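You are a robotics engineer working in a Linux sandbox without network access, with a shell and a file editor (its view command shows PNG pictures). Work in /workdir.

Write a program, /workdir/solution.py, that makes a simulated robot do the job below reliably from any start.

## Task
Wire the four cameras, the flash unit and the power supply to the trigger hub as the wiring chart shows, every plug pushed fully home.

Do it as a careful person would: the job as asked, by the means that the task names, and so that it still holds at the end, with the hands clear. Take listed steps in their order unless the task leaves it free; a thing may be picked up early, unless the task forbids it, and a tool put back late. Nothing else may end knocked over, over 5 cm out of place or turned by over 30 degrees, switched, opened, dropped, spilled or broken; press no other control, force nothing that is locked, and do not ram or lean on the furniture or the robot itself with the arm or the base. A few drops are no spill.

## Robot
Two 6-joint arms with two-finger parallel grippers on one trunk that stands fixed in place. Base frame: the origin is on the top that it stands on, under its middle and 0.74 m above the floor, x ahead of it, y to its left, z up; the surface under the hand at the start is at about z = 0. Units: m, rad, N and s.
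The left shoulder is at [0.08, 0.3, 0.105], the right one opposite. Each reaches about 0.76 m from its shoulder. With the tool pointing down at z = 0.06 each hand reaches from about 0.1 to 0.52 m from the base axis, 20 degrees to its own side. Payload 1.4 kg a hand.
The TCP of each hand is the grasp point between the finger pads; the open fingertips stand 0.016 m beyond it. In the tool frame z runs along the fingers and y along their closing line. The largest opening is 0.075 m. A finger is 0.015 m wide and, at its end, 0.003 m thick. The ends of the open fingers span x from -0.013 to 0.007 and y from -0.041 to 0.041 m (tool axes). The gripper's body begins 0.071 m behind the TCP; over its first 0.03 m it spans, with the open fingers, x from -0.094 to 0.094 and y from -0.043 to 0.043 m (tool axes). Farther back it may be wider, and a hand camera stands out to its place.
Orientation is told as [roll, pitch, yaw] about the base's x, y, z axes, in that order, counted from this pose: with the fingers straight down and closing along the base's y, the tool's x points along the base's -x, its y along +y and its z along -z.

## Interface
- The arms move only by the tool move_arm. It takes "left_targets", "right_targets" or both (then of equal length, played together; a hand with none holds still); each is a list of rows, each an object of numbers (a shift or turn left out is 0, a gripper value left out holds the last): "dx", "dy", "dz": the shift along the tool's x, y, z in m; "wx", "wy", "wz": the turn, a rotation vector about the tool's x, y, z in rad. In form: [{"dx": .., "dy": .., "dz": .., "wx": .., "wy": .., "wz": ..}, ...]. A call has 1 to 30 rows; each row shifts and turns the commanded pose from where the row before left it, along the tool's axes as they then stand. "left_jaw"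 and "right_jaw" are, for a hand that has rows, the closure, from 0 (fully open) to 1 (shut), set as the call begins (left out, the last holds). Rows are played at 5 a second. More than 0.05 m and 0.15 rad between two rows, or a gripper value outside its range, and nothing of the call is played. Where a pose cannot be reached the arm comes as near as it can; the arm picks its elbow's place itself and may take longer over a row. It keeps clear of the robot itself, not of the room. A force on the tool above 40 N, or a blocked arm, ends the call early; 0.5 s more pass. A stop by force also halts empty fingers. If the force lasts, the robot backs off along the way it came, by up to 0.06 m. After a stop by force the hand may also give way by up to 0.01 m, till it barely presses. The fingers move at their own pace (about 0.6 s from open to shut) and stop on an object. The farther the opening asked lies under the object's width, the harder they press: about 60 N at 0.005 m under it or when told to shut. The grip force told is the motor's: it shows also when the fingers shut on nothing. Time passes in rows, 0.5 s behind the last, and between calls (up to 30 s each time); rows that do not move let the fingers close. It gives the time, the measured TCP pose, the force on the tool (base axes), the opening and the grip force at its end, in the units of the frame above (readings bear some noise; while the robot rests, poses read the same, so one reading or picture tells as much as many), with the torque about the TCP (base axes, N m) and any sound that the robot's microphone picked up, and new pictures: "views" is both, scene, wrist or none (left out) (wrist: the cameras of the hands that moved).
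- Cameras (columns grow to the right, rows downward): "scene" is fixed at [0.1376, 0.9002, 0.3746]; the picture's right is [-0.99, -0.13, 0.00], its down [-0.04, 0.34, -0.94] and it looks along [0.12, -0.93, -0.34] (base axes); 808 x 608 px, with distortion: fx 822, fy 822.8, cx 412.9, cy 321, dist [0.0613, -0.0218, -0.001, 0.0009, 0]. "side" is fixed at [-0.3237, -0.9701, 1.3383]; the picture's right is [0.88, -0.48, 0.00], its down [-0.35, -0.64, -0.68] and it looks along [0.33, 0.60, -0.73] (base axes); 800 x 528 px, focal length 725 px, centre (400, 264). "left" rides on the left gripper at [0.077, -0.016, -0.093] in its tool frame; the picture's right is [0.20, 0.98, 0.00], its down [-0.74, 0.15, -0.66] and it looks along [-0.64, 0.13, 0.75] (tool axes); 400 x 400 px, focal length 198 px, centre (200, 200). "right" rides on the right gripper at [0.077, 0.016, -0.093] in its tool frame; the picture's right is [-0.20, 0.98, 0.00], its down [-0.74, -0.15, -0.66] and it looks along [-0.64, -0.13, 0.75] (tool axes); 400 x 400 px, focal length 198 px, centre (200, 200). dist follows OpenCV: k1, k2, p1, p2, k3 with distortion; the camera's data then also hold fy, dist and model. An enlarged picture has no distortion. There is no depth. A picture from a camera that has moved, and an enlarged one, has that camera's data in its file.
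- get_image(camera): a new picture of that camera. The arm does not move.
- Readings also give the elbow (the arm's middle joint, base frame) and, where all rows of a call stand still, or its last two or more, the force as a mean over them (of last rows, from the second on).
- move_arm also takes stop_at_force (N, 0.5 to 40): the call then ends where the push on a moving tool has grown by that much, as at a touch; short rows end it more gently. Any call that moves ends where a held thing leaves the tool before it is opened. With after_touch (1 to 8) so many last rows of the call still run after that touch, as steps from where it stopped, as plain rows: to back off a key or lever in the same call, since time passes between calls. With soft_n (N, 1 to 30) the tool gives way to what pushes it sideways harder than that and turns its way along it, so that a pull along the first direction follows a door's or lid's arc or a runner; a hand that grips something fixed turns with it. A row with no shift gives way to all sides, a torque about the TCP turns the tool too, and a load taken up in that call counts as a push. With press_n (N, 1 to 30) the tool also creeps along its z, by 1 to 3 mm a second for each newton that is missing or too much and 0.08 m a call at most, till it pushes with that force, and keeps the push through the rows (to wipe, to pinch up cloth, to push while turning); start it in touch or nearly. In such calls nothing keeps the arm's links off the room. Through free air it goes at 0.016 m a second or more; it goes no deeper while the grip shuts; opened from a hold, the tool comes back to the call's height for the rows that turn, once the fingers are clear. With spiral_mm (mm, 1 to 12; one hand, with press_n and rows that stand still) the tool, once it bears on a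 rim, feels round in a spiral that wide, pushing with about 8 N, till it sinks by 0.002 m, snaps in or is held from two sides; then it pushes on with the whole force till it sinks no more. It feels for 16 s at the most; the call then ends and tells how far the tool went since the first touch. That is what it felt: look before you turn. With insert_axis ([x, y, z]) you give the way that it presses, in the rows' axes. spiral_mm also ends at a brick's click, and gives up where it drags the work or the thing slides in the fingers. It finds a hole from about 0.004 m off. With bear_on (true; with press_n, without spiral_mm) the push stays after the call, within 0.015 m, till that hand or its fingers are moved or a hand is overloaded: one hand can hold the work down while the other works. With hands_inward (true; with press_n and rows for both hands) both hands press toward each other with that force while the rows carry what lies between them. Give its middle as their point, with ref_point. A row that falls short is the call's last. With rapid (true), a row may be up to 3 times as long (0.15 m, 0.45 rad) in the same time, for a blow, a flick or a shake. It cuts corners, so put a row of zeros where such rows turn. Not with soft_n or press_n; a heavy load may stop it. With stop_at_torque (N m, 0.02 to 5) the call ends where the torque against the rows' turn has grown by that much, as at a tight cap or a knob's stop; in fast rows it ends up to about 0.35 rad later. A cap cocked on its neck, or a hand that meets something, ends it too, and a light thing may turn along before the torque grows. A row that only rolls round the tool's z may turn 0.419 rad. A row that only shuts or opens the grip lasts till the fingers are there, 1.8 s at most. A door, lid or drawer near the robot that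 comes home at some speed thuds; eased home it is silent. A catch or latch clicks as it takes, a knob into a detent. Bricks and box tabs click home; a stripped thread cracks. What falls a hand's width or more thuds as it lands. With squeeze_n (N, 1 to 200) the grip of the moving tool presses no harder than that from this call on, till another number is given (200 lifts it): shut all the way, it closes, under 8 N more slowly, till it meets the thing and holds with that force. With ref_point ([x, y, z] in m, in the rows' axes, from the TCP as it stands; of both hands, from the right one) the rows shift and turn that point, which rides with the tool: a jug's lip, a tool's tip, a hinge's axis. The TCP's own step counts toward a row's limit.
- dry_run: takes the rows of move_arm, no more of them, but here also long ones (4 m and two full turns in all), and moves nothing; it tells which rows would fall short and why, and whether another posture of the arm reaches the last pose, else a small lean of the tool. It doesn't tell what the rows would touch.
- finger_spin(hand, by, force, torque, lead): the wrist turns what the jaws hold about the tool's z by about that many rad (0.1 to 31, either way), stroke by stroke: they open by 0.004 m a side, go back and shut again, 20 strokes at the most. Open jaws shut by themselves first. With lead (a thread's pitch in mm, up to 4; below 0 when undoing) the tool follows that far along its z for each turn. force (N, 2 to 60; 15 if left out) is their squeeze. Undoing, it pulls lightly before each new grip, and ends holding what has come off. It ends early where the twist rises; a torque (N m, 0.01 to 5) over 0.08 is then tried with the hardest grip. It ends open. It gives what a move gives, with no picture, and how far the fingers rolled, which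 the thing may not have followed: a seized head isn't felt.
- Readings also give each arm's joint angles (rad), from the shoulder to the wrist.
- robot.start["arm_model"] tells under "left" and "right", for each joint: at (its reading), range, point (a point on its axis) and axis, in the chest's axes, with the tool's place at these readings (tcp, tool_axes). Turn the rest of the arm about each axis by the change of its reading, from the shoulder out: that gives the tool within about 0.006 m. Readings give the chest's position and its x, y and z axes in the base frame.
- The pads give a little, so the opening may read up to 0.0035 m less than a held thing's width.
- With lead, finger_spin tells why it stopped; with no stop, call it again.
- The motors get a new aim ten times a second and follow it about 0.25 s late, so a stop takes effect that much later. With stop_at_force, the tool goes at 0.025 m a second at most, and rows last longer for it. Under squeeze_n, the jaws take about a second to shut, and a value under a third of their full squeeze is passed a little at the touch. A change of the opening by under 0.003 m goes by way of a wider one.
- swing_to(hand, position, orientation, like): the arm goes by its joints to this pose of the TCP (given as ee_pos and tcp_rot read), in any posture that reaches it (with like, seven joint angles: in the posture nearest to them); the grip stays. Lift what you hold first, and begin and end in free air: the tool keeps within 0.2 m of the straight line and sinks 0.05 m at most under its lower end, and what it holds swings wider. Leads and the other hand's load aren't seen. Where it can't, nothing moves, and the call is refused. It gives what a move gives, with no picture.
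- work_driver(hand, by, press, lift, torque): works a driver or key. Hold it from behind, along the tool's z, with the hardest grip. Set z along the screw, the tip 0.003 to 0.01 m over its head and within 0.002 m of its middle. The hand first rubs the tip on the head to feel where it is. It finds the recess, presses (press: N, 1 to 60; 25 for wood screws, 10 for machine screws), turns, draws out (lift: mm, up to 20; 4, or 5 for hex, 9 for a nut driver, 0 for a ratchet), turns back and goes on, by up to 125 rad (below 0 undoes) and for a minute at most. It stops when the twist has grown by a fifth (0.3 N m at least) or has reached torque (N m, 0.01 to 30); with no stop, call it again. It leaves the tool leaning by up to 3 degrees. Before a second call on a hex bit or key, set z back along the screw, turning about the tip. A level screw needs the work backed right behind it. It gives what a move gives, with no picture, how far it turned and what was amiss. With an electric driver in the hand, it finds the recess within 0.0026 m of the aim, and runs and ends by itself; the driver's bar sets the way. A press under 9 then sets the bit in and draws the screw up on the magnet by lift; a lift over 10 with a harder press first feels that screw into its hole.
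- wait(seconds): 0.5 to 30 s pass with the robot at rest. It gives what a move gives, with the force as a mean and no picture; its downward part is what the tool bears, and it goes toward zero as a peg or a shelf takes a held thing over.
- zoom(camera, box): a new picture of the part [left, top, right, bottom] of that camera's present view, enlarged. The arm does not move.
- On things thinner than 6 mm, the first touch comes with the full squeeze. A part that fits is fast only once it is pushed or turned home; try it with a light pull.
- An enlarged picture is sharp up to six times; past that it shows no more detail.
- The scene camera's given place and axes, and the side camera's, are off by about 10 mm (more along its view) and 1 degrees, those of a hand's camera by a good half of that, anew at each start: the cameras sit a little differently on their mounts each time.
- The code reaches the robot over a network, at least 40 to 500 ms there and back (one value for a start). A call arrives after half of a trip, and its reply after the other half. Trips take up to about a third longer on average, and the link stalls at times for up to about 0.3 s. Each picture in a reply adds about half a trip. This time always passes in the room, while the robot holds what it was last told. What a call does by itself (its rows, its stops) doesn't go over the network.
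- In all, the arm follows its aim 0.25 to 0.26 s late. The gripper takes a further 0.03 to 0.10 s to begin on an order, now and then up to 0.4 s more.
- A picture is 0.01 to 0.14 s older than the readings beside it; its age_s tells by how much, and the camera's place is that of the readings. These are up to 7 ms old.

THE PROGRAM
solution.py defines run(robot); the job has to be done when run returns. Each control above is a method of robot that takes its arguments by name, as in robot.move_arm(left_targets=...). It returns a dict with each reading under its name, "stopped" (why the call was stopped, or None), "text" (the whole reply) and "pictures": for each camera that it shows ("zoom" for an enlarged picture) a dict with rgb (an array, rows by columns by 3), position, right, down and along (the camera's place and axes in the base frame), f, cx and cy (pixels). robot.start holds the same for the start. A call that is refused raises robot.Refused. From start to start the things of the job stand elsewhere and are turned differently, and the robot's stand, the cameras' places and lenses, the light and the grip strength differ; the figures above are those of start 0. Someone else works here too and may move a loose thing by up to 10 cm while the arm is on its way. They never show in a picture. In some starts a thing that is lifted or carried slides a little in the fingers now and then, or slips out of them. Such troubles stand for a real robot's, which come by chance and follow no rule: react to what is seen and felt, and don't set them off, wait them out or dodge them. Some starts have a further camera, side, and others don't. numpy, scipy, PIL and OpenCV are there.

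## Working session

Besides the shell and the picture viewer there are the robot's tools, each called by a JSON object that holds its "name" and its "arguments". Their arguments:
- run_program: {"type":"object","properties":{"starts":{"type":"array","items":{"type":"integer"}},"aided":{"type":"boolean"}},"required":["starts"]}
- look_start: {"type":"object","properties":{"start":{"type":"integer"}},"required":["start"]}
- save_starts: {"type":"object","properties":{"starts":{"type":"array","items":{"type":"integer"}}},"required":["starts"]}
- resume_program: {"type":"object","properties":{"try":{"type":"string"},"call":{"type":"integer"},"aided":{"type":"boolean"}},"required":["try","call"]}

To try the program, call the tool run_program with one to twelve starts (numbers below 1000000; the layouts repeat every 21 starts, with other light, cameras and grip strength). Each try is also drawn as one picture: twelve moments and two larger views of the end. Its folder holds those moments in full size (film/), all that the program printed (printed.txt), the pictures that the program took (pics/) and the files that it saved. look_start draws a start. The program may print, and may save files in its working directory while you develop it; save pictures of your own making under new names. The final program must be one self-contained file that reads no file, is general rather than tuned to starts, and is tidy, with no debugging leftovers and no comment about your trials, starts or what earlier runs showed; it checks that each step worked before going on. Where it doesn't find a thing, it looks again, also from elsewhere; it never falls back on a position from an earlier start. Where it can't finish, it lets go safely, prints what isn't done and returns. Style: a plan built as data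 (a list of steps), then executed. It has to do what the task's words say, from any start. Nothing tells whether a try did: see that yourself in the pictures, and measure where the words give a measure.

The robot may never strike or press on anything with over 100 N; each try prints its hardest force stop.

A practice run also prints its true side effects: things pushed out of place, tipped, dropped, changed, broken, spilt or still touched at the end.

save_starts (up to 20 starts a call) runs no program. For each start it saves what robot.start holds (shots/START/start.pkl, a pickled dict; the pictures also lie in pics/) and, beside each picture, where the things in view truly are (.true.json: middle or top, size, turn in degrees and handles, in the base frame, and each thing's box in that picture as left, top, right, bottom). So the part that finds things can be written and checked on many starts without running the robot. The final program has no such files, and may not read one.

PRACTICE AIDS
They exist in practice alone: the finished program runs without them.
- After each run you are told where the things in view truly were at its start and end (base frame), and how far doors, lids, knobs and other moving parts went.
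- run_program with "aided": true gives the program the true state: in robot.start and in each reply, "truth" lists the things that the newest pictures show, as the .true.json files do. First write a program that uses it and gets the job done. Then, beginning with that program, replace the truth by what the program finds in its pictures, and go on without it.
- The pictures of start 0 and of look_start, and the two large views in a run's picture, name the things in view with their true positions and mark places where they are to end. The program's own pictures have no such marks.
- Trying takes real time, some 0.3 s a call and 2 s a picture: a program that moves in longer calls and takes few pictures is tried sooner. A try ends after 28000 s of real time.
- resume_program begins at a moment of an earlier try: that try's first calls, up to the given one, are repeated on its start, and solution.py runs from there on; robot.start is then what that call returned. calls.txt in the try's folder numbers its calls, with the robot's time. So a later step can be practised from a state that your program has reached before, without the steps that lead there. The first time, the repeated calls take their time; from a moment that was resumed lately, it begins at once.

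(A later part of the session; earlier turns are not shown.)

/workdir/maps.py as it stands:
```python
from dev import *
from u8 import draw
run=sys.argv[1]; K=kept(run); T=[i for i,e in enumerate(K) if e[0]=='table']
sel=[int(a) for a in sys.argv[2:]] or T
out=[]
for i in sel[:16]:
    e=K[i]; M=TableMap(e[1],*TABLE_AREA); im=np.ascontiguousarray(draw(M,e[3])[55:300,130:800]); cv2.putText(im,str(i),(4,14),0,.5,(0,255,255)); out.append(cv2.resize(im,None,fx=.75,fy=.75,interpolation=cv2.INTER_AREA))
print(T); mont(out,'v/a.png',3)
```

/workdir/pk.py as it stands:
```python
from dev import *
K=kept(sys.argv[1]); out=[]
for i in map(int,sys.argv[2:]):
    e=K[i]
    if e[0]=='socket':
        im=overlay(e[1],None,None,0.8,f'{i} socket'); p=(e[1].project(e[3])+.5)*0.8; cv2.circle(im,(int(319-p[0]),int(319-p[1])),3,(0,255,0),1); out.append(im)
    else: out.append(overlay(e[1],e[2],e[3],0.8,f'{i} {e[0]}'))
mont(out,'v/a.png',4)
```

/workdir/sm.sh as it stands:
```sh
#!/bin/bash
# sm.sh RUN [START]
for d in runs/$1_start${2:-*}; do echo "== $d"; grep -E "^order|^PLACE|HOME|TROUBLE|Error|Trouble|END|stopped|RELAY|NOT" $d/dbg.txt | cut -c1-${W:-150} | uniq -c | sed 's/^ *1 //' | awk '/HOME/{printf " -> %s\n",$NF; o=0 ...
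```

{"name": "run_program", "arguments": {"starts": [22,24,28,30,32,37,39,25,27,29,31,35]}}

```text
start 22: the program ran to its end; ended at 1351 s after 742 calls; force stops 0; side effects: none; picture: runs/030_start22/film.png
truly, at the start (base frame, m): power lead middle [0.277, 0.259, 0.004]; power plug middle [0.384, 0.283, 0.006], turned -95.0 degrees; power plug middle [0.377, 0.216, 0.006], turned -95.0 degrees; sync lead middle [0.196, -0.233, 0.003]; sync plug middle [0.307, -0.251, 0.006], turned -117.0 degrees; sync plug middle [0.276, -0.312, 0.006], turned -117.0 degrees; data lead middle [0.211, 0.23, 0.003]; data plug middle [0.319, 0.252, 0.006], turned -97.0 degrees; data plug middle [0.311, 0.185, 0.006], turned -97.0 degrees; data lead middle [0.285, 0.14, 0.003]; data plug middle [0.399, 0.138, 0.006], turned -116.0 degrees; data plug middle [0.369, 0.077, 0.006], turned -116.0 degrees; data lead middle [0.224, -0.013, 0.005]; data plug middle [0.334, 0.017, 0.006], turned -94.0 degrees; data plug middle [0.322, -0.049, 0.006], turned -91.0 degrees; data lead middle [0.198, -0.104, 0.004]
truly, at the end (base frame, m): power lead middle [0.349, 0.21, 0.051]; power plug middle [0.421, 0.34, 0.05], turned -90.0 degrees; power plug middle [0.421, 0.14, 0.049], turned -90.0 degrees; sync lead middle [0.196, -0.233, 0.003]; sync plug middle [0.307, -0.251, 0.006], turned -117.0 degrees; sync plug middle [0.276, -0.312, 0.006], turned -117.0 degrees; data lead middle [0.296, 0.17, 0.015]; data plug middle [0.374, 0.289, 0.006], turned -41.0 degrees; data plug middle [0.401, 0.105, 0.031], turned -99.0 degrees; data lead middle [0.334, 0.105, 0.033]; data plug middle [0.421, 0.205, 0.05], turned -91.0 degrees; data plug middle [0.421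, 0.06, 0.05], turned -90.0 degrees; data lead middle [0.321, -0.076, 0.027]; data plug middle [0.421, -0.02, 0.05], turned -89.0 degrees; data plug middle [0.421, -0.125, 0.05], turned -90.0 degrees; data lead middle [0.235, -0.108, 0.004]
plug in one end of the lead of the red camera: the lead is caught
plug in one end of the lead of the red camera: the lead is caught
plug in one end of the lead of the red camera: the left arm stopped: stopped in row 12 (left hand): the held thing left the tool; the commanded pose is now the measured one
plug in one end of the lead of the red camera: the plug lies otherwise than it seemed
plug in one end of the lead of the red camera: no hand can take the plug as it lies
plug in one end of the lead of the red camera: the plug lies otherwise than it seemed
plug in one end of the lead of the red camera: the plug lies otherwise than it seemed
plug in one end of the lead of the red camera: no hand can take the plug as it lies
plug in one end of the lead of the red camera: the plug lies otherwise than it seemed
plug in one end of the lead of the red camera: no hand can take the plug as it lies
plug in one end of the lead of the red camera: no hand can take the plug as it lies
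plug in one end of the lead of the red camera: the plug is no longer where it was seen
plug in one end of the lead of the red camera: no hand can take the plug as it lies
plug in one end of the lead of the red camera: no hand can take the plug as it lies
Not done: plug in one end of the lead of the red camera; plug in the other end of the lead of the red camera; plug in one end of the lead of the blue camera; plug in the other end of the lead of the blue camera; plug in one end of the lead of the flash unit; plug in the other end of the lead of the flash unit; make sure that every plug is still home

start 24: the program ran to its end; ended at 1378 s after 712 calls; force stops 0; side effects: none; picture: runs/030_start24/film.png
truly, at the start (base frame, m): power lead middle [0.342, 0.419, 0.003]; power plug middle [0.446, 0.455, 0.006], turned -89.0 degrees; power plug middle [0.447, 0.387, 0.006], turned -89.0 degrees; sync lead middle [0.233, -0.321, 0.003]; sync plug middle [0.329, -0.263, 0.006], turned -76.0 degrees; sync plug middle [0.345, -0.329, 0.006], turned -76.0 degrees; data lead middle [0.277, 0.152, 0.004]; data plug middle [0.34, 0.241, 0.006], turned -54.0 degrees; data plug middle [0.38, 0.186, 0.006], turned -53.0 degrees; data lead middle [0.256, 0.117, 0.004]; data plug middle [0.364, 0.115, 0.006], turned -109.0 degrees; data plug middle [0.345, 0.054, 0.006], turned -109.0 degrees; data lead middle [0.307, 0.038, 0.003]; data plug middle [0.411, 0.072, 0.006], turned -90.0 degrees; data plug middle [0.411, 0.004, 0.006], turned -90.0 degrees; data lead middle [0.261, -0.165, 0.003]
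truly, at the end (base frame, m): power lead middle [0.329, 0.24, 0.029]; power plug middle [0.421, 0.34, 0.05], turned -90.0 degrees; power plug middle [0.421, 0.14, 0.049], turned -90.0 degrees; sync lead middle [0.328, -0.159, 0.03]; sync plug middle [0.423, -0.06, 0.05], turned -90.0 degrees; sync plug middle [0.423, -0.26, 0.05], turned -90.0 degrees; data lead middle [0.325, 0.183, 0.027]; data plug middle [0.421, 0.268, 0.05], turned -90.0 degrees; data plug middle [0.421, 0.1, 0.05], turned -90.0 degrees; data lead middle [0.324, 0.133, 0.025]; data plug middle [0.421, 0.205, 0.05], turned -90.0 degrees; data plug middle [0.421, 0.06, 0.05], turned -90.0 degrees; data lead middle [0.321, -0.072, 0.025]; data plug middle [0.421, -0.02, 0.05], turned -90.0 degrees; data plug middle [0.421, -0.125, 0.05], turned -90.0 degrees; data lead middle [0.331, -0.084, 0.029]
plug in the other end of the lead of the power supply: the plug is no longer where it was seen
All six leads are plugged in.

start 28: the program ran to its end; ended at 1262 s after 699 calls; force stops 0; side effects: none; picture: runs/030_start28/film.png
truly, at the start (base frame, m): power lead middle [0.278, 0.301, 0.003]; power plug middle [0.387, 0.316, 0.006], turned -100.0 degrees; power plug middle [0.375, 0.249, 0.006], turned -100.0 degrees; sync lead middle [0.288, -0.321, 0.003]; sync plug middle [0.392, -0.267, 0.006], turned -90.0 degrees; sync plug middle [0.392, -0.335, 0.006], turned -90.0 degrees; data lead middle [0.272, 0.077, 0.003]; data plug middle [0.348, 0.156, 0.006], turned -62.0 degrees; data plug middle [0.38, 0.097, 0.006], turned -61.0 degrees; data lead middle [0.215, -0.025, 0.003]; data plug middle [0.312, 0.026, 0.006], turned -76.0 degrees; data plug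 middle [0.323, -0.039, 0.006], turned -80.0 degrees; data lead middle [0.326, -0.065, 0.003]; data plug middle [0.41, 0.011, 0.006], turned -107.0 degrees; data plug middle [0.39, -0.055, 0.006], turned -107.0 degrees; data lead middle [0.207, -0.262, 0.003]
truly, at the end (base frame, m): power lead middle [0.327, 0.136, 0.034]; power plug middle [0.42, 0.24, 0.049], turned -90.0 degrees; power plug middle [0.421, 0.04, 0.05], turned -90.0 degrees; sync lead middle [0.33, -0.267, 0.027]; sync plug middle [0.423, -0.16, 0.05], turned -89.0 degrees; sync plug middle [0.423, -0.36, 0.05], turned -90.0 degrees; data lead middle [0.33, 0.098, 0.028]; data plug middle [0.421, 0.168, 0.05], turned -90.0 degrees; data plug middle [0.421, 0.0, 0.049], turned -90.0 degrees; data lead middle [0.324, 0.033, 0.025]; data plug middle [0.421, 0.105, 0.05], turned -90.0 degrees; data plug middle [0.421, -0.04, 0.05], turned -90.0 degrees; data lead middle [0.34, -0.204, 0.032]; data plug middle [0.421, -0.08, 0.05], turned -90.0 degrees; data plug middle [0.421, -0.288, 0.05], turned -90.0 degrees; data lead middle [0.321, -0.168, 0.024]
plug in the other end of the lead of the blue camera: the plug is no longer where it was seen
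plug in one end of the lead of the green camera: the fingers do not hold the plug by its sides
All six leads are plugged in.

start 30: the program ran to its end; ended at 1382 s after 774 calls; force stops 0; side effects: none; picture: runs/030_start30/film.png
truly, at the start (base frame, m): power lead middle [0.312, 0.191, 0.003]; power plug middle [0.418, 0.198, 0.006], turned -98.0 degrees; power plug middle [0.408, 0.131, 0.006], turned -98.0 degrees; sync lead middle [0.325, -0.47, 0.003]; sync plug middle [0.418, -0.406, 0.006], turned -73.0 degrees; sync plug middle [0.437, -0.471, 0.006], turned -73.0 degrees; data lead middle [0.194, 0.128, 0.004]; data plug middle [0.304, 0.141, 0.006], turned -101.0 degrees; data plug middle [0.289, 0.074, 0.006], turned -100.0 degrees; data lead middle [0.267, 0.068, 0.003]; data plug middle [0.37, 0.031, 0.006], turned -128.0 degrees; data plug middle [0.328, -0.022, 0.006], turned -128.0 degrees; data lead middle [0.285, -0.075, 0.003]; data plug middle [0.394, -0.035, 0.006], turned -103.0 degrees; data plug middle [0.378, -0.102, 0.006], turned -103.0 degrees; data lead middle [0.28, -0.276, 0.003]
truly, at the end (base frame, m): power lead middle [0.329, 0.145, 0.029]; power plug middle [0.421, 0.24, 0.049], turned -90.0 degrees; power plug middle [0.421, 0.04, 0.049], turned -90.0 degrees; sync lead middle [0.328, -0.26, 0.03]; sync plug middle [0.423, -0.16, 0.05], turned -90.0 degrees; sync plug middle [0.423, -0.36, 0.05], turned -90.0 degrees; data lead middle [0.325, 0.083, 0.027]; data plug middle [0.421, 0.168, 0.05], turned -90.0 degrees; data plug middle [0.421, 0.0, 0.05], turned -90.0 degrees; data lead middle [0.324, 0.033, 0.025]; data plug middle [0.421, 0.105, 0.05], turned -90.0 degrees; data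 plug middle [0.421, -0.04, 0.05], turned -90.0 degrees; data lead middle [0.333, -0.196, 0.029]; data plug middle [0.421, -0.08, 0.049], turned -90.0 degrees; data plug middle [0.421, -0.288, 0.05], turned -90.0 degrees; data lead middle [0.321, -0.173, 0.024]
All six leads are plugged in.

start 32: the program ran to its end; ended at 1412 s after 754 calls; force stops 0; side effects: none; picture: runs/030_start32/film.png
truly, at the start (base frame, m): power lead middle [0.206, 0.323, 0.029]; power plug middle [0.296, 0.383, 0.006], turned 17.0 degrees; power plug middle [0.305, 0.302, 0.01], turned -13.0 degrees; sync lead middle [0.257, -0.306, 0.003]; sync plug middle [0.357, -0.256, 0.006], turned -82.0 degrees; sync plug middle [0.367, -0.324, 0.006], turned -82.0 degrees; data lead middle [0.247, 0.249, 0.003]; data plug middle [0.355, 0.27, 0.006], turned -97.0 degrees; data plug middle [0.346, 0.203, 0.006], turned -96.0 degrees; data lead middle [0.221, 0.089, 0.004]; data plug middle [0.321, 0.133, 0.006], turned -84.0 degrees; data plug middle [0.328, 0.067, 0.006], turned -84.0 degrees; data lead middle [0.279, 0.025, 0.003]; data plug middle [0.388, 0.023, 0.006], turned -107.0 degrees; data plug middle [0.367, -0.041, 0.006], turned -109.0 degrees; data lead middle [0.288, -0.152, 0.003]
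truly, at the end (base frame, m): power lead middle [0.328, 0.241, 0.034]; power plug middle [0.421, 0.34, 0.049], turned -90.0 degrees; power plug middle [0.421, 0.14, 0.049], turned 172.0 degrees; sync lead middle [0.328, -0.159, 0.029]; sync plug middle [0.423, -0.06, 0.05], turned -90.0 degrees; sync plug middle [0.423, -0.26, 0.05], turned -90.0 degrees; data lead middle [0.325, 0.184, 0.027]; data plug middle [0.421, 0.268, 0.05], turned -90.0 degrees; data plug middle [0.421, 0.1, 0.05], turned -90.0 degrees; data lead middle [0.324, 0.129, 0.025]; data plug middle [0.421, 0.205, 0.05], turned -90.0 degrees; data plug middle [0.421, 0.06, 0.05], turned -90.0 degrees; data lead middle [0.322, -0.061, 0.023]; data plug middle [0.421, -0.02, 0.05], turned -90.0 degrees; data plug middle [0.421, -0.125, 0.049], turned -91.0 degrees; data lead middle [0.33, -0.084, 0.03]
plug in the other end of the lead of the blue camera: the right arm stopped: stopped in row 7 (right hand): the held thing left the tool; the commanded pose is now the measured one
All six leads are plugged in.

start 37: the program ran to its end; ended at 1296 s after 738 calls; force stops 0; side effects: none; picture: runs/030_start37/film.png
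truly, at the start (base frame, m): power lead middle [0.35, 0.463, 0.003]; power plug middle [0.454, 0.429, 0.006], turned -126.0 degrees; power plug middle [0.414, 0.374, 0.006], turned -126.0 degrees; sync lead middle [0.279, -0.287, 0.003]; sync plug middle [0.389, -0.269, 0.006], turned -99.0 degrees; sync plug middle [0.379, -0.336, 0.006], turned -99.0 degrees; data lead middle [0.284, 0.26, 0.003]; data plug middle [0.393, 0.269, 0.006], turned -103.0 degrees; data plug middle [0.377, 0.203, 0.006], turned -103.0 degrees; data lead middle [0.278, 0.129, 0.003]; data plug middle [0.388, 0.135, 0.006], turned -105.0 degrees; data plug middle [0.37, 0.069, 0.006], turned -105.0 degrees; data lead middle [0.234, 0.003, 0.003]; data plug middle [0.34, 0.03, 0.006], turned -94.0 degrees; data plug middle [0.335, -0.038, 0.006], turned -94.0 degrees; data lead middle [0.294, -0.12, 0.003]
truly, at the end (base frame, m): power lead middle [0.329, 0.24, 0.028]; power plug middle [0.421, 0.34, 0.049], turned -90.0 degrees; power plug middle [0.421, 0.14, 0.049], turned -90.0 degrees; sync lead middle [0.328, -0.159, 0.031]; sync plug middle [0.423, -0.06, 0.05], turned -90.0 degrees; sync plug middle [0.423, -0.26, 0.05], turned -91.0 degrees; data lead middle [0.325, 0.184, 0.027]; data plug middle [0.421, 0.268, 0.05], turned -90.0 degrees; data plug middle [0.421, 0.1, 0.05], turned -90.0 degrees; data lead middle [0.324, 0.131, 0.025]; data plug middle [0.421, 0.205, 0.05], turned -90.0 degrees; data plug middle [0.421, 0.06, 0.05], turned -90.0 degrees; data lead middle [0.33, -0.083, 0.029]; data plug middle [0.421, 0.02, 0.05], turned -90.0 degrees; data plug middle [0.421, -0.188, 0.05], turned -90.0 degrees; data lead middle [0.321, -0.074, 0.026]
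All six leads are plugged in.

start 39: the program ran to its end; ended at 1417 s after 714 calls; force stops 0; side effects: none; picture: runs/030_start39/film.png
truly, at the start (base frame, m): power lead middle [0.208, 0.405, 0.003]; power plug middle [0.316, 0.384, 0.006], turned -119.0 degrees; power plug middle [0.283, 0.325, 0.006], turned -119.0 degrees; sync lead middle [0.327, -0.35, 0.003]; sync plug middle [0.403, -0.268, 0.006], turned -61.0 degrees; sync plug middle [0.437, -0.327, 0.006], turned -61.0 degrees; data lead middle [0.199, 0.272, 0.003]; data plug middle [0.305, 0.244, 0.006], turned -123.0 degrees; data plug middle [0.268, 0.187, 0.006], turned -123.0 degrees; data lead middle [0.289, 0.157, 0.003]; data plug middle [0.396, 0.196, 0.006], turned -125.0 degrees; data plug middle [0.357, 0.14, 0.006], turned -125.0 degrees; data lead middle [0.265, -0.076, 0.004]; data plug middle [0.332, 0.011, 0.006], turned -54.0 degrees; data plug middle [0.37, -0.045, 0.006], turned -55.0 degrees; data lead middle [0.273, -0.155, 0.004]
truly, at the end (base frame, m): power lead middle [0.328, 0.239, 0.03]; power plug middle [0.42, 0.34, 0.05], turned -90.0 degrees; power plug middle [0.421, 0.14, 0.049], turned -90.0 degrees; sync lead middle [0.328, -0.16, 0.029]; sync plug middle [0.423, -0.06, 0.05], turned -90.0 degrees; sync plug middle [0.423, -0.26, 0.05], turned -90.0 degrees; data lead middle [0.339, 0.153, 0.032]; data plug middle [0.421, 0.268, 0.05], turned -90.0 degrees; data plug middle [0.421, 0.1, 0.05], turned -89.0 degrees; data lead middle [0.333, 0.109, 0.027]; data plug middle [0.421, 0.205, 0.05], turned -90.0 degrees; data plug middle [0.421, 0.06, 0.05], turned -91.0 degrees; data lead middle [0.321, -0.073, 0.026];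 data plug middle [0.421, -0.02, 0.05], turned -90.0 degrees; data plug middle [0.421, -0.125, 0.05], turned -90.0 degrees; data lead middle [0.332, -0.086, 0.026]
All six leads are plugged in.

start 25: the program ran to its end; ended at 1469 s after 753 calls; force stops 1, the hardest at 40 N; side effects: none; picture: runs/030_start25/film.png
truly, at the start (base frame, m): power lead middle [0.228, 0.423, 0.003]; power plug middle [0.334, 0.394, 0.006], turned -124.0 degrees; power plug middle [0.296, 0.337, 0.006], turned -122.0 degrees; sync lead middle [0.261, -0.239, 0.003]; sync plug middle [0.36, -0.187, 0.006], turned -80.0 degrees; sync plug middle [0.371, -0.254, 0.006], turned -80.0 degrees; data lead middle [0.287, 0.327, 0.003]; data plug middle [0.395, 0.342, 0.006], turned -101.0 degrees; data plug middle [0.383, 0.275, 0.006], turned -100.0 degrees; data lead middle [0.23, 0.153, 0.004]; data plug middle [0.31, 0.23, 0.006], turned -64.0 degrees; data plug middle [0.338, 0.167, 0.006], turned -63.0 degrees; data lead middle [0.266, 0.09, 0.004]; data plug middle [0.373, 0.118, 0.006], turned -94.0 degrees; data plug middle [0.368, 0.051, 0.006], turned -94.0 degrees; data lead middle [0.207, -0.057, 0.003]
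truly, at the end (base frame, m): power lead middle [0.328, 0.338, 0.03]; power plug middle [0.421, 0.44, 0.049], turned -90.0 degrees; power plug middle [0.421, 0.24, 0.05], turned -90.0 degrees; sync lead middle [0.328, -0.059, 0.03]; sync plug middle [0.423, 0.04, 0.05], turned -90.0 degrees; sync plug middle [0.423, -0.16, 0.049], turned -91.0 degrees; data lead middle [0.334, 0.302, 0.027]; data plug middle [0.421, 0.368, 0.049], turned -90.0 degrees; data plug middle [0.421, 0.2, 0.05], turned -90.0 degrees; data lead middle [0.331, 0.215, 0.027]; data plug middle [0.421, 0.305, 0.05], turned -89.0 degrees; data plug middle [0.421, 0.16, 0.05], turned -91.0 degrees; data lead middle [0.354, 0.081, 0.035]; data plug middle [0.421, 0.08, 0.05], turned -90.0 degrees; data plug middle [0.421, -0.025, 0.05], turned -90.0 degrees; data lead middle [0.331, 0.016, 0.027]
plug in one end of the lead of the green camera: the lead is caught
the left arm stopped: stopped in row 1 (left hand): the force on the tool passed its limit at 40 N (the readings are from after the stop); the commanded pose is now the measured one
All six leads are plugged in.

start 27: the program ran to its end; ended at 1078 s after 632 calls; force stops 0; side effects: none; picture: runs/030_start27/film.png
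truly, at the start (base frame, m): power lead middle [0.234, 0.338, 0.003]; power plug middle [0.328, 0.394, 0.006], turned -76.0 degrees; power plug middle [0.344, 0.33, 0.006], turned -82.0 degrees; sync lead middle [0.273, -0.335, 0.003]; sync plug middle [0.364, -0.27, 0.006], turned -73.0 degrees; sync plug middle [0.385, -0.335, 0.006], turned -73.0 degrees; data lead middle [0.225, 0.239, 0.003]; data plug middle [0.321, 0.28, 0.006], turned -86.0 degrees; data plug middle [0.336, 0.219, 0.006], turned -89.0 degrees; data lead middle [0.24, 0.067, 0.004]; data plug middle [0.328, 0.133, 0.006], turned -71.0 degrees; data plug middle [0.349, 0.069, 0.006], turned -72.0 degrees; data lead middle [0.216, 0.002, 0.004]; data plug middle [0.326, 0.001, 0.006], turned -107.0 degrees; data plug middle [0.303, -0.063, 0.006], turned -109.0 degrees; data lead middle [0.327, -0.089, 0.003]
truly, at the end (base frame, m): power lead middle [0.234, 0.338, 0.003]; power plug middle [0.328, 0.394, 0.006], turned -76.0 degrees; power plug middle [0.344, 0.33, 0.006], turned -82.0 degrees; sync lead middle [0.273, -0.335, 0.003]; sync plug middle [0.364, -0.27, 0.006], turned -73.0 degrees; sync plug middle [0.385, -0.335, 0.006], turned -73.0 degrees; data lead middle [0.225, 0.239, 0.003]; data plug middle [0.321, 0.28, 0.006], turned -86.0 degrees; data plug middle [0.336, 0.219, 0.006], turned -89.0 degrees; data lead middle [0.33, 0.084, 0.024]; data plug middle [0.42, 0.202, 0.05], turned -81.0 degrees; data plug middle [0.411, 0.027, 0.008], turned -79.0 degrees; data lead middle [0.307, -0.093, 0.016]; data plug middle [0.364, 0.036, 0.006], turned -45.0 degrees; data plug middle [0.421, -0.188, 0.05], turned -91.0 degrees; data lead middle [0.342, -0.116, 0.028]
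plug in the other end of the lead of the blue camera: the plug is no longer where it was seen
plug in the other end of the lead of the blue camera: no hand can take the plug as it lies
plug in the other end of the lead of the blue camera: no hand can take the plug as it lies
plug in the other end of the lead of the blue camera: no hand can take the plug as it lies
plug in the other end of the lead of the blue camera: no hand can take the plug as it lies
plug in the other end of the lead of the blue camera: no hand can take the plug as it lies
plug in the other end of the lead of the blue camera: the plug lies otherwise than it seemed
plug in the other end of the lead of the blue camera: the plug lies otherwise than it seemed
plug in the other end of the lead of the blue camera: no hand can take the plug as it lies
plug in the other end of the lead of the blue camera: no hand can take the plug as it lies
plug in the other end of the lead of the blue camera: no hand can take the plug as it lies
plug in the other end of the lead of the blue camera: the plug lies otherwise than it seemed
plug in the other end of the lead of the blue camera: the fingers did not get hold of the plug alone
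plug in the other end of the lead of the blue camera: the fingers did not get hold of the plug alone
Not done: plug in the other end of the lead of the blue camera; plug in one end of the lead of the flash unit; plug in the other end of the lead of the flash unit; plug in one end of the lead of the red camera; plug in the other end of the lead of the red camera; plug in one end of the lead of the power supply; plug in the other end of the lead of the power supply; make sure that every plug is still home

start 29: the program ran to its end; ended at 1616 s after 853 calls; force stops 0; side effects: none; picture: runs/030_start29/film.png
truly, at the start (base frame, m): power lead middle [0.229, 0.37, 0.003]; power plug middle [0.334, 0.4, 0.006], turned -93.0 degrees; power plug middle [0.331, 0.332, 0.006], turned -93.0 degrees; sync lead middle [0.285, -0.254, 0.003]; sync plug middle [0.395, -0.233, 0.006], turned -98.0 degrees; sync plug middle [0.387, -0.301, 0.006], turned -97.0 degrees; data lead middle [0.274, 0.206, 0.003]; data plug middle [0.375, 0.248, 0.006], turned -85.0 degrees; data plug middle [0.381, 0.18, 0.006], turned -85.0 degrees; data lead middle [0.289, 0.096, 0.003]; data plug middle [0.393, 0.133, 0.006], turned -89.0 degrees; data plug middle [0.394, 0.065, 0.006], turned -89.0 degrees; data lead middle [0.232, -0.021, 0.003]; data plug middle [0.339, -0.001, 0.006], turned -98.0 degrees; data plug middle [0.33, -0.069, 0.006], turned -98.0 degrees; data lead middle [0.206, -0.213, 0.004]
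truly, at the end (base frame, m): power lead middle [0.328, 0.24, 0.029]; power plug middle [0.421, 0.34, 0.049], turned -90.0 degrees; power plug middle [0.421, 0.14, 0.049], turned -91.0 degrees; sync lead middle [0.327, -0.161, 0.036]; sync plug middle [0.423, -0.06, 0.05], turned -90.0 degrees; sync plug middle [0.423, -0.26, 0.05], turned -90.0 degrees; data lead middle [0.326, 0.184, 0.025]; data plug middle [0.421, 0.268, 0.049], turned -90.0 degrees; data plug middle [0.421, 0.1, 0.05], turned -90.0 degrees; data lead middle [0.323, 0.133, 0.026]; data plug middle [0.421, 0.205, 0.05], turned -90.0 degrees; data plug middle [0.421, 0.06, 0.05], turned -90.0 degrees; data lead middle [0.336, -0.033, 0.031]; data plug middle [0.421, -0.02, 0.05], turned -90.0 degrees; data plug middle [0.421, -0.125, 0.049], turned -90.0 degrees; data lead middle [0.331, -0.084, 0.026]
plug in the other end of the lead of the flash unit: the right arm stopped: stopped in row 12 (right hand): the arm was blocked; the commanded pose is now the measured one
plug in the other end of the lead of the flash unit: the fingers did not get hold of the plug alone
plug in the other end of the lead of the flash unit: the fingers did not get hold of the plug alone
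All six leads are plugged in.

start 31: the program ran to its end; ended at 1238 s after 627 calls; force stops 0; side effects: none; picture: runs/030_start31/film.png
truly, at the start (base frame, m): power lead middle [0.24, 0.261, 0.003]; power plug middle [0.33, 0.324, 0.006], turned -73.0 degrees; power plug middle [0.349, 0.259, 0.006], turned -73.0 degrees; sync lead middle [0.174, -0.379, 0.003]; sync plug middle [0.274, -0.328, 0.006], turned -81.0 degrees; sync plug middle [0.285, -0.395, 0.006], turned -81.0 degrees; data lead middle [0.226, 0.09, 0.003]; data plug middle [0.298, 0.173, 0.006], turned -59.0 degrees; data plug middle [0.333, 0.114, 0.006], turned -59.0 degrees; data lead middle [0.283, -0.017, 0.003]; data plug middle [0.387, 0.019, 0.006], turned -89.0 degrees; data plug middle [0.388, -0.049, 0.006], turned -89.0 degrees; data lead middle [0.208, -0.142, 0.004]; data plug middle [0.311, -0.102, 0.006], turned -88.0 degrees; data plug middle [0.314, -0.17, 0.006], turned -87.0 degrees; data lead middle [0.298, -0.19, 0.003]
truly, at the end (base frame, m): power lead middle [0.329, 0.14, 0.029]; power plug middle [0.421, 0.24, 0.049], turned -90.0 degrees; power plug middle [0.421, 0.04, 0.05], turned -90.0 degrees; sync lead middle [0.328, -0.259, 0.031]; sync plug middle [0.423, -0.16, 0.05], turned -90.0 degrees; sync plug middle [0.423, -0.36, 0.049], turned -90.0 degrees; data lead middle [0.325, 0.084, 0.027]; data plug middle [0.421, 0.0, 0.05], turned -90.0 degrees; data lead middle [0.324, 0.032, 0.025]; data plug middle [0.421, 0.105, 0.05], turned -90.0 degrees; data plug middle [0.421, -0.04, 0.05], turned -90.0 degrees; data lead middle [0.33, -0.184, 0.032]; data plug middle [0.421, -0.08, 0.05], turned -90.0 degrees; data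 plug middle [0.421, -0.288, 0.05], turned -90.0 degrees; data lead middle [0.322, -0.172, 0.025]; data plug middle [0.421, -0.12, 0.05], turned -90.0 degrees
All six leads are plugged in.

start 35: the program ran to its end; ended at 1283 s after 649 calls; force stops 0; side effects: none; picture: runs/030_start35/film.png
truly, at the start (base frame, m): power lead middle [0.219, 0.286, 0.003]; power plug middle [0.325, 0.314, 0.006], turned -94.0 degrees; power plug middle [0.321, 0.246, 0.006], turned -94.0 degrees; sync lead middle [0.219, -0.275, 0.004]; sync plug middle [0.329, -0.252, 0.006], turned -95.0 degrees; sync plug middle [0.322, -0.32, 0.006], turned -97.0 degrees; data lead middle [0.177, 0.172, 0.003]; data plug middle [0.287, 0.178, 0.006], turned -105.0 degrees; data plug middle [0.269, 0.113, 0.006], turned -105.0 degrees; data lead middle [0.267, 0.135, 0.008]; data plug middle [0.375, 0.135, 0.006], turned -107.0 degrees; data plug middle [0.355, 0.07, 0.006], turned -107.0 degrees; data lead middle [0.264, 0.005, 0.003]; data plug middle [0.372, 0.022, 0.006], turned -100.0 degrees; data plug middle [0.361, -0.045, 0.006], turned -100.0 degrees; data lead middle [0.243, -0.21, 0.003]
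truly, at the end (base frame, m): power lead middle [0.329, 0.241, 0.027]; power plug middle [0.421, 0.34, 0.049], turned -90.0 degrees; power plug middle [0.421, 0.14, 0.049], turned -90.0 degrees; sync lead middle [0.328, -0.159, 0.032]; sync plug middle [0.423, -0.06, 0.05], turned -90.0 degrees; sync plug middle [0.423, -0.26, 0.05], turned -91.0 degrees; data lead middle [0.324, 0.131, 0.025]; data plug middle [0.421, 0.205, 0.05], turned -90.0 degrees; data plug middle [0.421, 0.06, 0.05], turned -90.0 degrees; data lead middle [0.326, 0.186, 0.026]; data plug middle [0.421, 0.268, 0.049], turned -90.0 degrees; data plug middle [0.421, 0.1, 0.05], turned -90.0 degrees; data lead middle [0.321, -0.072, 0.025]; data plug middle [0.421, -0.02, 0.05], turned -90.0 degrees; data plug middle [0.421, -0.125, 0.05], turned -90.0 degrees; data lead middle [0.33, -0.084, 0.031]
All six leads are plugged in.
```

```bash
cd /workdir && ./sm.sh 030 22 | cut -c1-170; ./sm.sh 030 27 | cut -c1-170; rm -f v/a.png; python maps.py 030_start22
```

```text
== runs/030_start22
order 10.52 [('yellow', -26), ('green', 95), ('power', 241), ('red', 210), ('blue', -168), ('flash', -290)]
PLACE data [-113.8  -88.8    5.5] 0 -> camera 3 from the left right -0.5 1000 -> 1
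PLACE data [-85.  -23.8   5.5] 20 -> CAM 4 right -0.5 141 -> 1
RELAY power [-55.  172.5   6. ] -5 -> [-82.5 172.5   6. ] -6 left -0.5 0.026 0.0 POWER
PLACE data [-31.3  93.7   5.5] -25 -> camera 2 from the left left -0.5 154 -> 1
PLACE data [-62.5  33.7   5.5] -30 -> CAM 2 left -0.5 94 -> 1
PLACE power [-48.8 240.    6. ] -5 -> the supply's OUT left -0.5 75 -> 1
PLACE power [-76.3 171.2   6. ] -25 -> POWER left -0.5 9 -> 2
PLACE data [-116.3  141.2    5.5] -5 -> CAM 1 left -0.5 9
TROUBLE the lead is caught
PLACE data [-121.3  137.5    5.5] 0 -> CAM 1 left -0.5 5
TROUBLE the lead is caught
PLACE data [-110.   136.2    5.5] 0 -> CAM 1 left -0.5 11
TROUBLE the left arm stopped: stopped in row 12 (left hand): the held thing left the tool; the commanded pose is now the measured one
RELAY data [-101.3  213.7    5.5] 45 -> [-70.  213.7   5.5] 39 left -0.5 0.05 0 camera 1 from the left
RELAY data [-15.   47.5   5.5] -10 -> [-95.   60.    5.5] -10 left -0.5 0.076 0 CAM 1
TROUBLE the plug lies otherwise than it seemed
TROUBLE no hand can take the plug as it lies
RELAY data [-15.   47.5   5.5] -5 -> [-95.   47.5   5.5] -7 left -0.5 0.076 0.4 CAM 1
TROUBLE the plug lies otherwise than it seemed
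RELAY data [-60.  213.7   5.5] 55 -> [-57.5 251.2   5.5] 46 left -0.5 0.076 0 camera 1 from the left
RELAY data [-13.8  61.2   5.5] -15 -> [-95.   61.2   5.5] -21 left -0.5 0.076 0.8 CAM 1
TROUBLE the plug lies otherwise than it seemed
TROUBLE no hand can take the plug as it lies
RELAY data [-15.   56.2   5.5] -10 -> [-95.   68.7   5.5] -10 left -0.5 0.076 0 CAM 1
TROUBLE the plug lies otherwise than it seemed
      2 TROUBLE no hand can take the plug as it lies
RELAY data [-13.8  52.5   5.5] -5 -> [-95.   65.    5.5] -3 left -0.5 0.063 0 CAM 1
TROUBLE the plug is no longer where it was seen
      2 TROUBLE no hand can take the plug as it lies
NOT DONE 6
END 2273 cpu 131
== runs/030_start27
order 6.69 [('yellow', -44), ('green', 91), ('blue', -43), ('flash', -313), ('red', 237), ('power', 350)]
PLACE data [ -35.  -110.     5.5] 0 -> camera 3 from the left right -0.5 1000 -> 1
PLACE data [-55.  -78.8   5.5] 10 -> CAM 4 right -0.5 86 -> 1
PLACE data [-105.    91.2    5.5] 20 -> camera 2 from the left left -0.5 156 -> 1
PLACE data [-57.5  11.2   5.5] -15 -> CAM 2 left -0.5 72 -> 1
PLACE data [-133.8 -102.5    5.5] -45 -> camera 4 from the left right -0.5 27 -> 1
RELAY data [-31.3  10.    5.5] 25 -> [-120.   -27.5    5.5] 46 left -0.5 0.063 0 CAM 3
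TROUBLE the plug is no longer where it was seen
      5 TROUBLE no hand can take the plug as it lies
RELAY data [-31.3   8.7   5.5] 55 -> [-120.     8.7    5.5] 46 left 0 0.076 0.4 CAM 3
TROUBLE the plug lies otherwise than it seemed
RELAY data [-39.2  16.7   6.4] -2 -> [-120.   -20.8    5.5] 46 left -0.5 0.063 0 CAM 3
TROUBLE the plug lies otherwise than it seemed
      3 TROUBLE no hand can take the plug as it lies
RELAY data [-32.5  12.5   5.5] 55 -> [-120.    -0.     5.5] 46 left 0 0.076 0.4 CAM 3
TROUBLE the plug lies otherwise than it seemed
RELAY data [-38.   16.3   6.8] -6 -> [-120.   -21.2    5.5] 46 left -0.5 0.063 0 CAM 3
TROUBLE the fingers did not get hold of the plug alone
RELAY data [-36.3  21.2   5.5] 20 -> [-120.   -28.8    5.5] 46 left -0.5 0.063 0 CAM 3
TROUBLE the fingers did not get hold of the plug alone
RELAY data [-43.8  18.7   5.5] 25 -> [-107.5  -31.3    5.5] 46 left -0.5 0.063 0 CAM 3
RELAY data [-62.5 -16.3   5.5] 35 -> [-107.5  -16.3    5.5] 46 left -0.5 0.026 0.0 CAM 3
NOT DONE 5
END 1844 cpu 163
[1, 9, 17, 20, 28, 36, 44, 52, 59, 64, 73, 76, 78, 83, 85, 87, 88, 90, 91]
```

View /workdir/v/a.png

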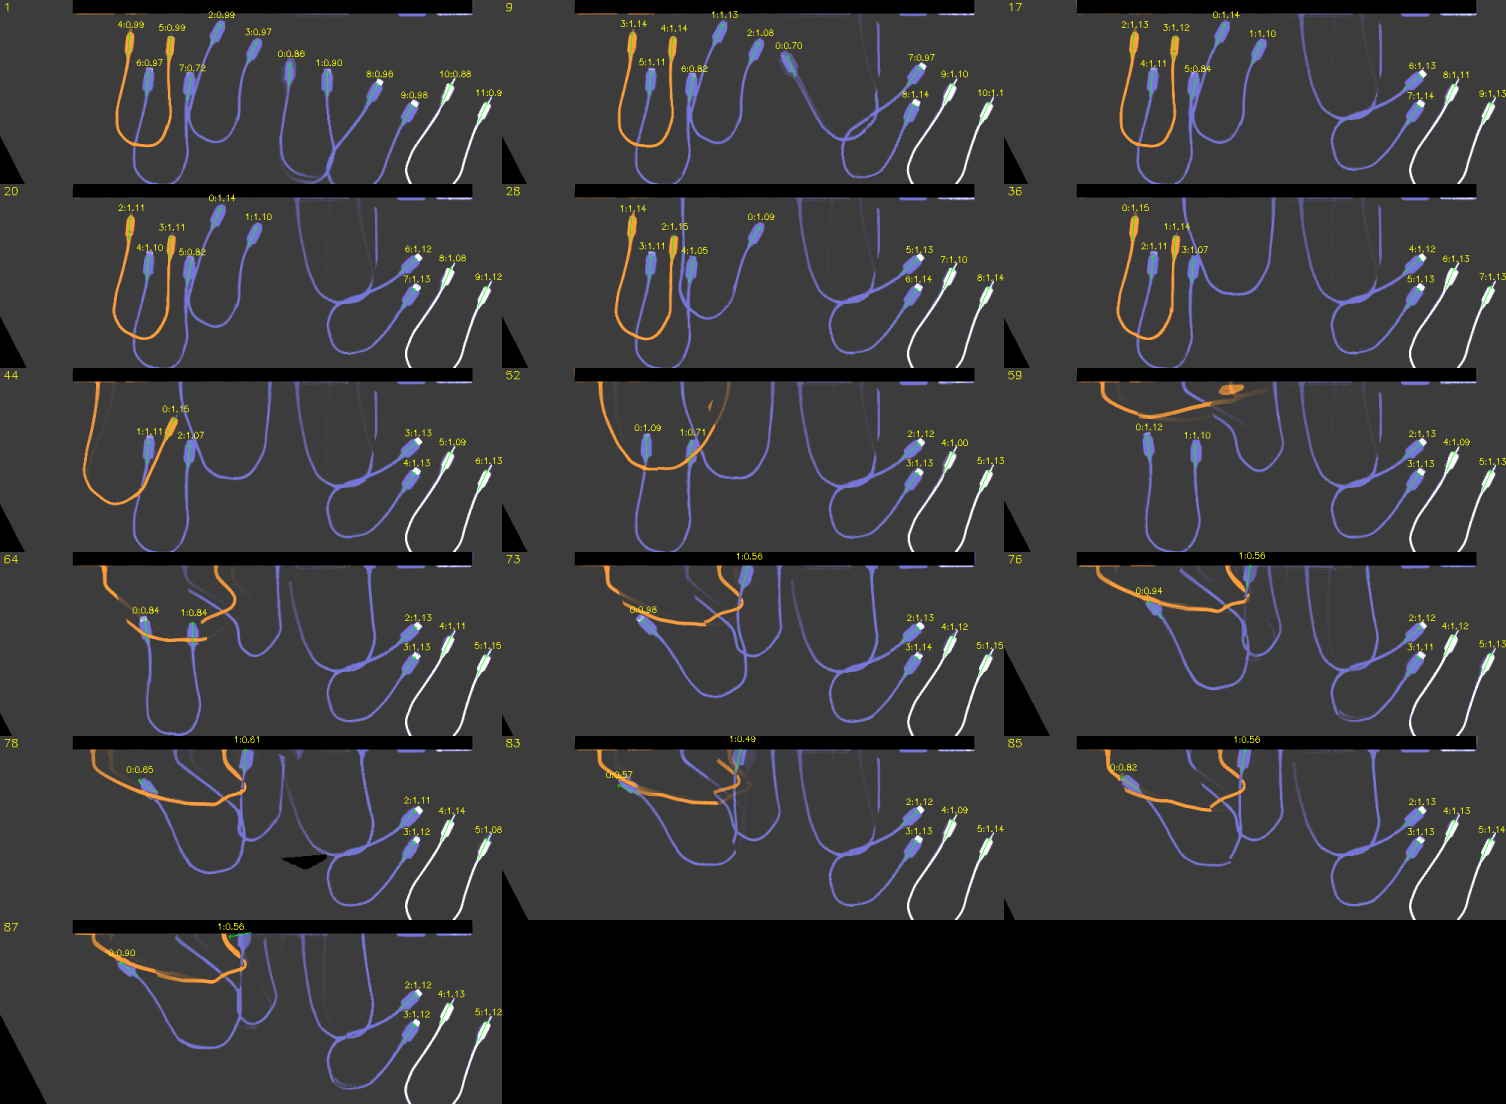

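```bash
cd /workdir && awk '/PLACE data \[-116.3/{f=1} f' runs/030_start22/dbg.txt | grep -v "^leads" | head -64 | cut -c1-150; rm -f v/a.png; python pk.py 030_start22 53 54 55 56 57 58 60 61 62 63 65 66 67 68 69 70
```

```text
PLACE data [-116.3  141.2    5.5] -5 -> CAM 1 left -0.5 9
   hover [-6.6  3.4  0.7] [ 3.3 -1.3 -1.3] z 6.2 [0.48, 0.33, 0.16, 0.17]
   parted [0. 0. 0.] [-0.  -0.7  1.1] [-0.1 -0.5  0.7]
   down [3.  2.7 4.4] z 5.9 0.79 [-1.   0.5  1.8] [-3.1  0.1 -3. ]
   down [3.  2.6 3.8] z 5.5 0.81 [-0.2  0.8  1.7] [-5.  -0.8 -5. ]
   down [3.2 2.7 3.7] z 5.5 0.8 [-0.3  1.   2. ] [-5.  -1.9 -5. ]
   closed 15.9 [ 1.4 -0.8  2.9]
   held [0.6 0.1 0.7] [ 0.1  1.4 -0.2] [0.9, 0.88, 0.85, 0.86, 0.86]
   held [-0.4  0.  -0.3] [0.  0.7 0. ] [0.83, 0.76, 0.84, 0.72, 0.79]
      lag 12.0 True [-4.   3.8 -1.5]
TROUBLE the lead is caught
      [59 table t=1391]
PLACE data [-121.3  137.5    5.5] 0 -> CAM 1 left -0.5 5
   hover [-0.5  3.3  0.4] [ 3.  -1.7 -1.3] z 5.9 [0.43, 0.31, 0.29, 0.32]
   parted [0. 0. 0.] [-1.4  0.2  1. ] [-4.4  3.6 -1.9]
   down [-1.5  0.7  0.8] z 5.7 0.78 [-0.6 -0.6  0. ] [ 0.5  0.2 -0.7]
   closed 15.7 [-1.   0.5 -0.1]
   held [-0.   0.   0.4] [ 0.1 -0.4 -0. ] [0.88, 0.87, 0.9, 0.83, 0.82]
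   held [-0.3  0.   0.3] [ 0.1 -0.9 -0.1] [0.9, 0.86, 0.9, 0.46, 0.82]
      lag 7.6 True [-0.5  0.  -0.3]
TROUBLE the lead is caught
      [64 table t=1509]
PLACE data [-110.   136.2    5.5] 0 -> CAM 1 left -0.5 11
   hover [-2.6  4.  -2.3] [1.  3.4 1.6] z 3.2 [0.51, 0.35, 0.43, 0.21]
   parted [-0.  0.  0.] [ 2.4 -0.6  2.1] [-0.2 -0.4 -0.6]
   down [11.  -2.2  7.4] z 4.5 0.62 [ 0.5 -1.2  2.9] [-5.   0.3 -5. ]
   down [ 9.7 -1.2  6.2] z 4.7 0.66 [0.1 1.3 3. ] [-5.   1.1 -5. ]
   down [ 9.5 -1.1  6. ] z 4.8 0.69 [2.1 0.  2.3] [-5.  2. -5.]
   closed 15.6 [2.  0.5 2.2]
   held [-0.1  0.4  1.1] [-0.1  1.9 -0.2] [0.84, 0.81, 0.69, 0.79, 0.77]
   held [ 0.5 -0.1 -1.2] [0.3 0.3 0.2] [0.68, 0.68, 0.65, 0.61, 0.65]
      lag 3.5 True [ 1.1 -0.3  0.6]
   held [ 0.5  0.  -0.3] [ 0.3 -0.1  0.1] [0.7, 0.68, 0.65, 0.64, 0.63]
   socket [ 0.   0.5 -0.7] 0.66 0.97
  try 0 0 0 depth 4.1
   line up [-1.7 -0.1 -1.4]
   line up [1.  0.3 1.2]
   line up [0.5 0.3 1. ]
   touch [2.1 0.3 1.7] [-2.   0.1  0.6] False
     F 5 [ 6.6 61.  49.6] [ 0.  -1.2  2.5] False
     F 13 [ 6.5 60.9 49.9] [ 0.2 -0.9  1.2] False
  try 1 0 0 depth 5.5
   line up [-0.6  0.4  0.3]
   touch [ 1.1 -0.2  0.2] [-4.   0.4 -0.2] False
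     F 5 [ 7.  60.6 47.8] [-0.9 -2.2  0.8] False
     F 13 [ 7.  60.5 47.6] [-0.8 -2.6  1.9] False
  try 2 0 -1.5 depth 5.9
   line up [0.6 0.2 0.4]
TROUBLE the left arm stopped: stopped in row 12 (left hand): the held thing left the tool; the commanded pose is now the measured one
   match data [-16.3  50.    5.5] True 5.7
      [73 table t=1730]
RELAY data [-101.3  213.7    5.5] 45 -> [-70.  213.7   5.5] 39 left -0.5 0.05 0 camera 1 from the left
   hover [-0.9  4.7  0.3] [ 0.4 -1.3  0.6] z 5.8 [0.66, 0.34, 0.66, 0.35]
   parted [ 12.8 -12.6  -0. ] [ 0.  -0.6 -0. ] [ 1.4 -0.4 -0.5]
   down [-1.6  0.4 -0.1] z 5.6 0.8 [ 2.5 -1.1  0.6] [0.4 1.  0. ]
   closed 2.0 [ 0.3 -0.4  0. ]
   match data [-15.   47.5   5.5] True 4.7
      [76 table t=1843]
RELAY data [-15.   47.5   5.5] -10 -> [-95.   60.    5.5] -10 left -0.5 0.076 0 CAM 1
   hover [4.2 9.7 2.9] [  0.4   7.9 -14.5] z 8.4 [0.49, 0.17, 0.0, 0.0]
TROUBLE the plug lies otherwise than it seemed
TROUBLE no hand can take the plug as it lies
   match data [-60.  213.7   5.5] True 4.5
   match data [-15.   47.5   5.5] True 5.3
```

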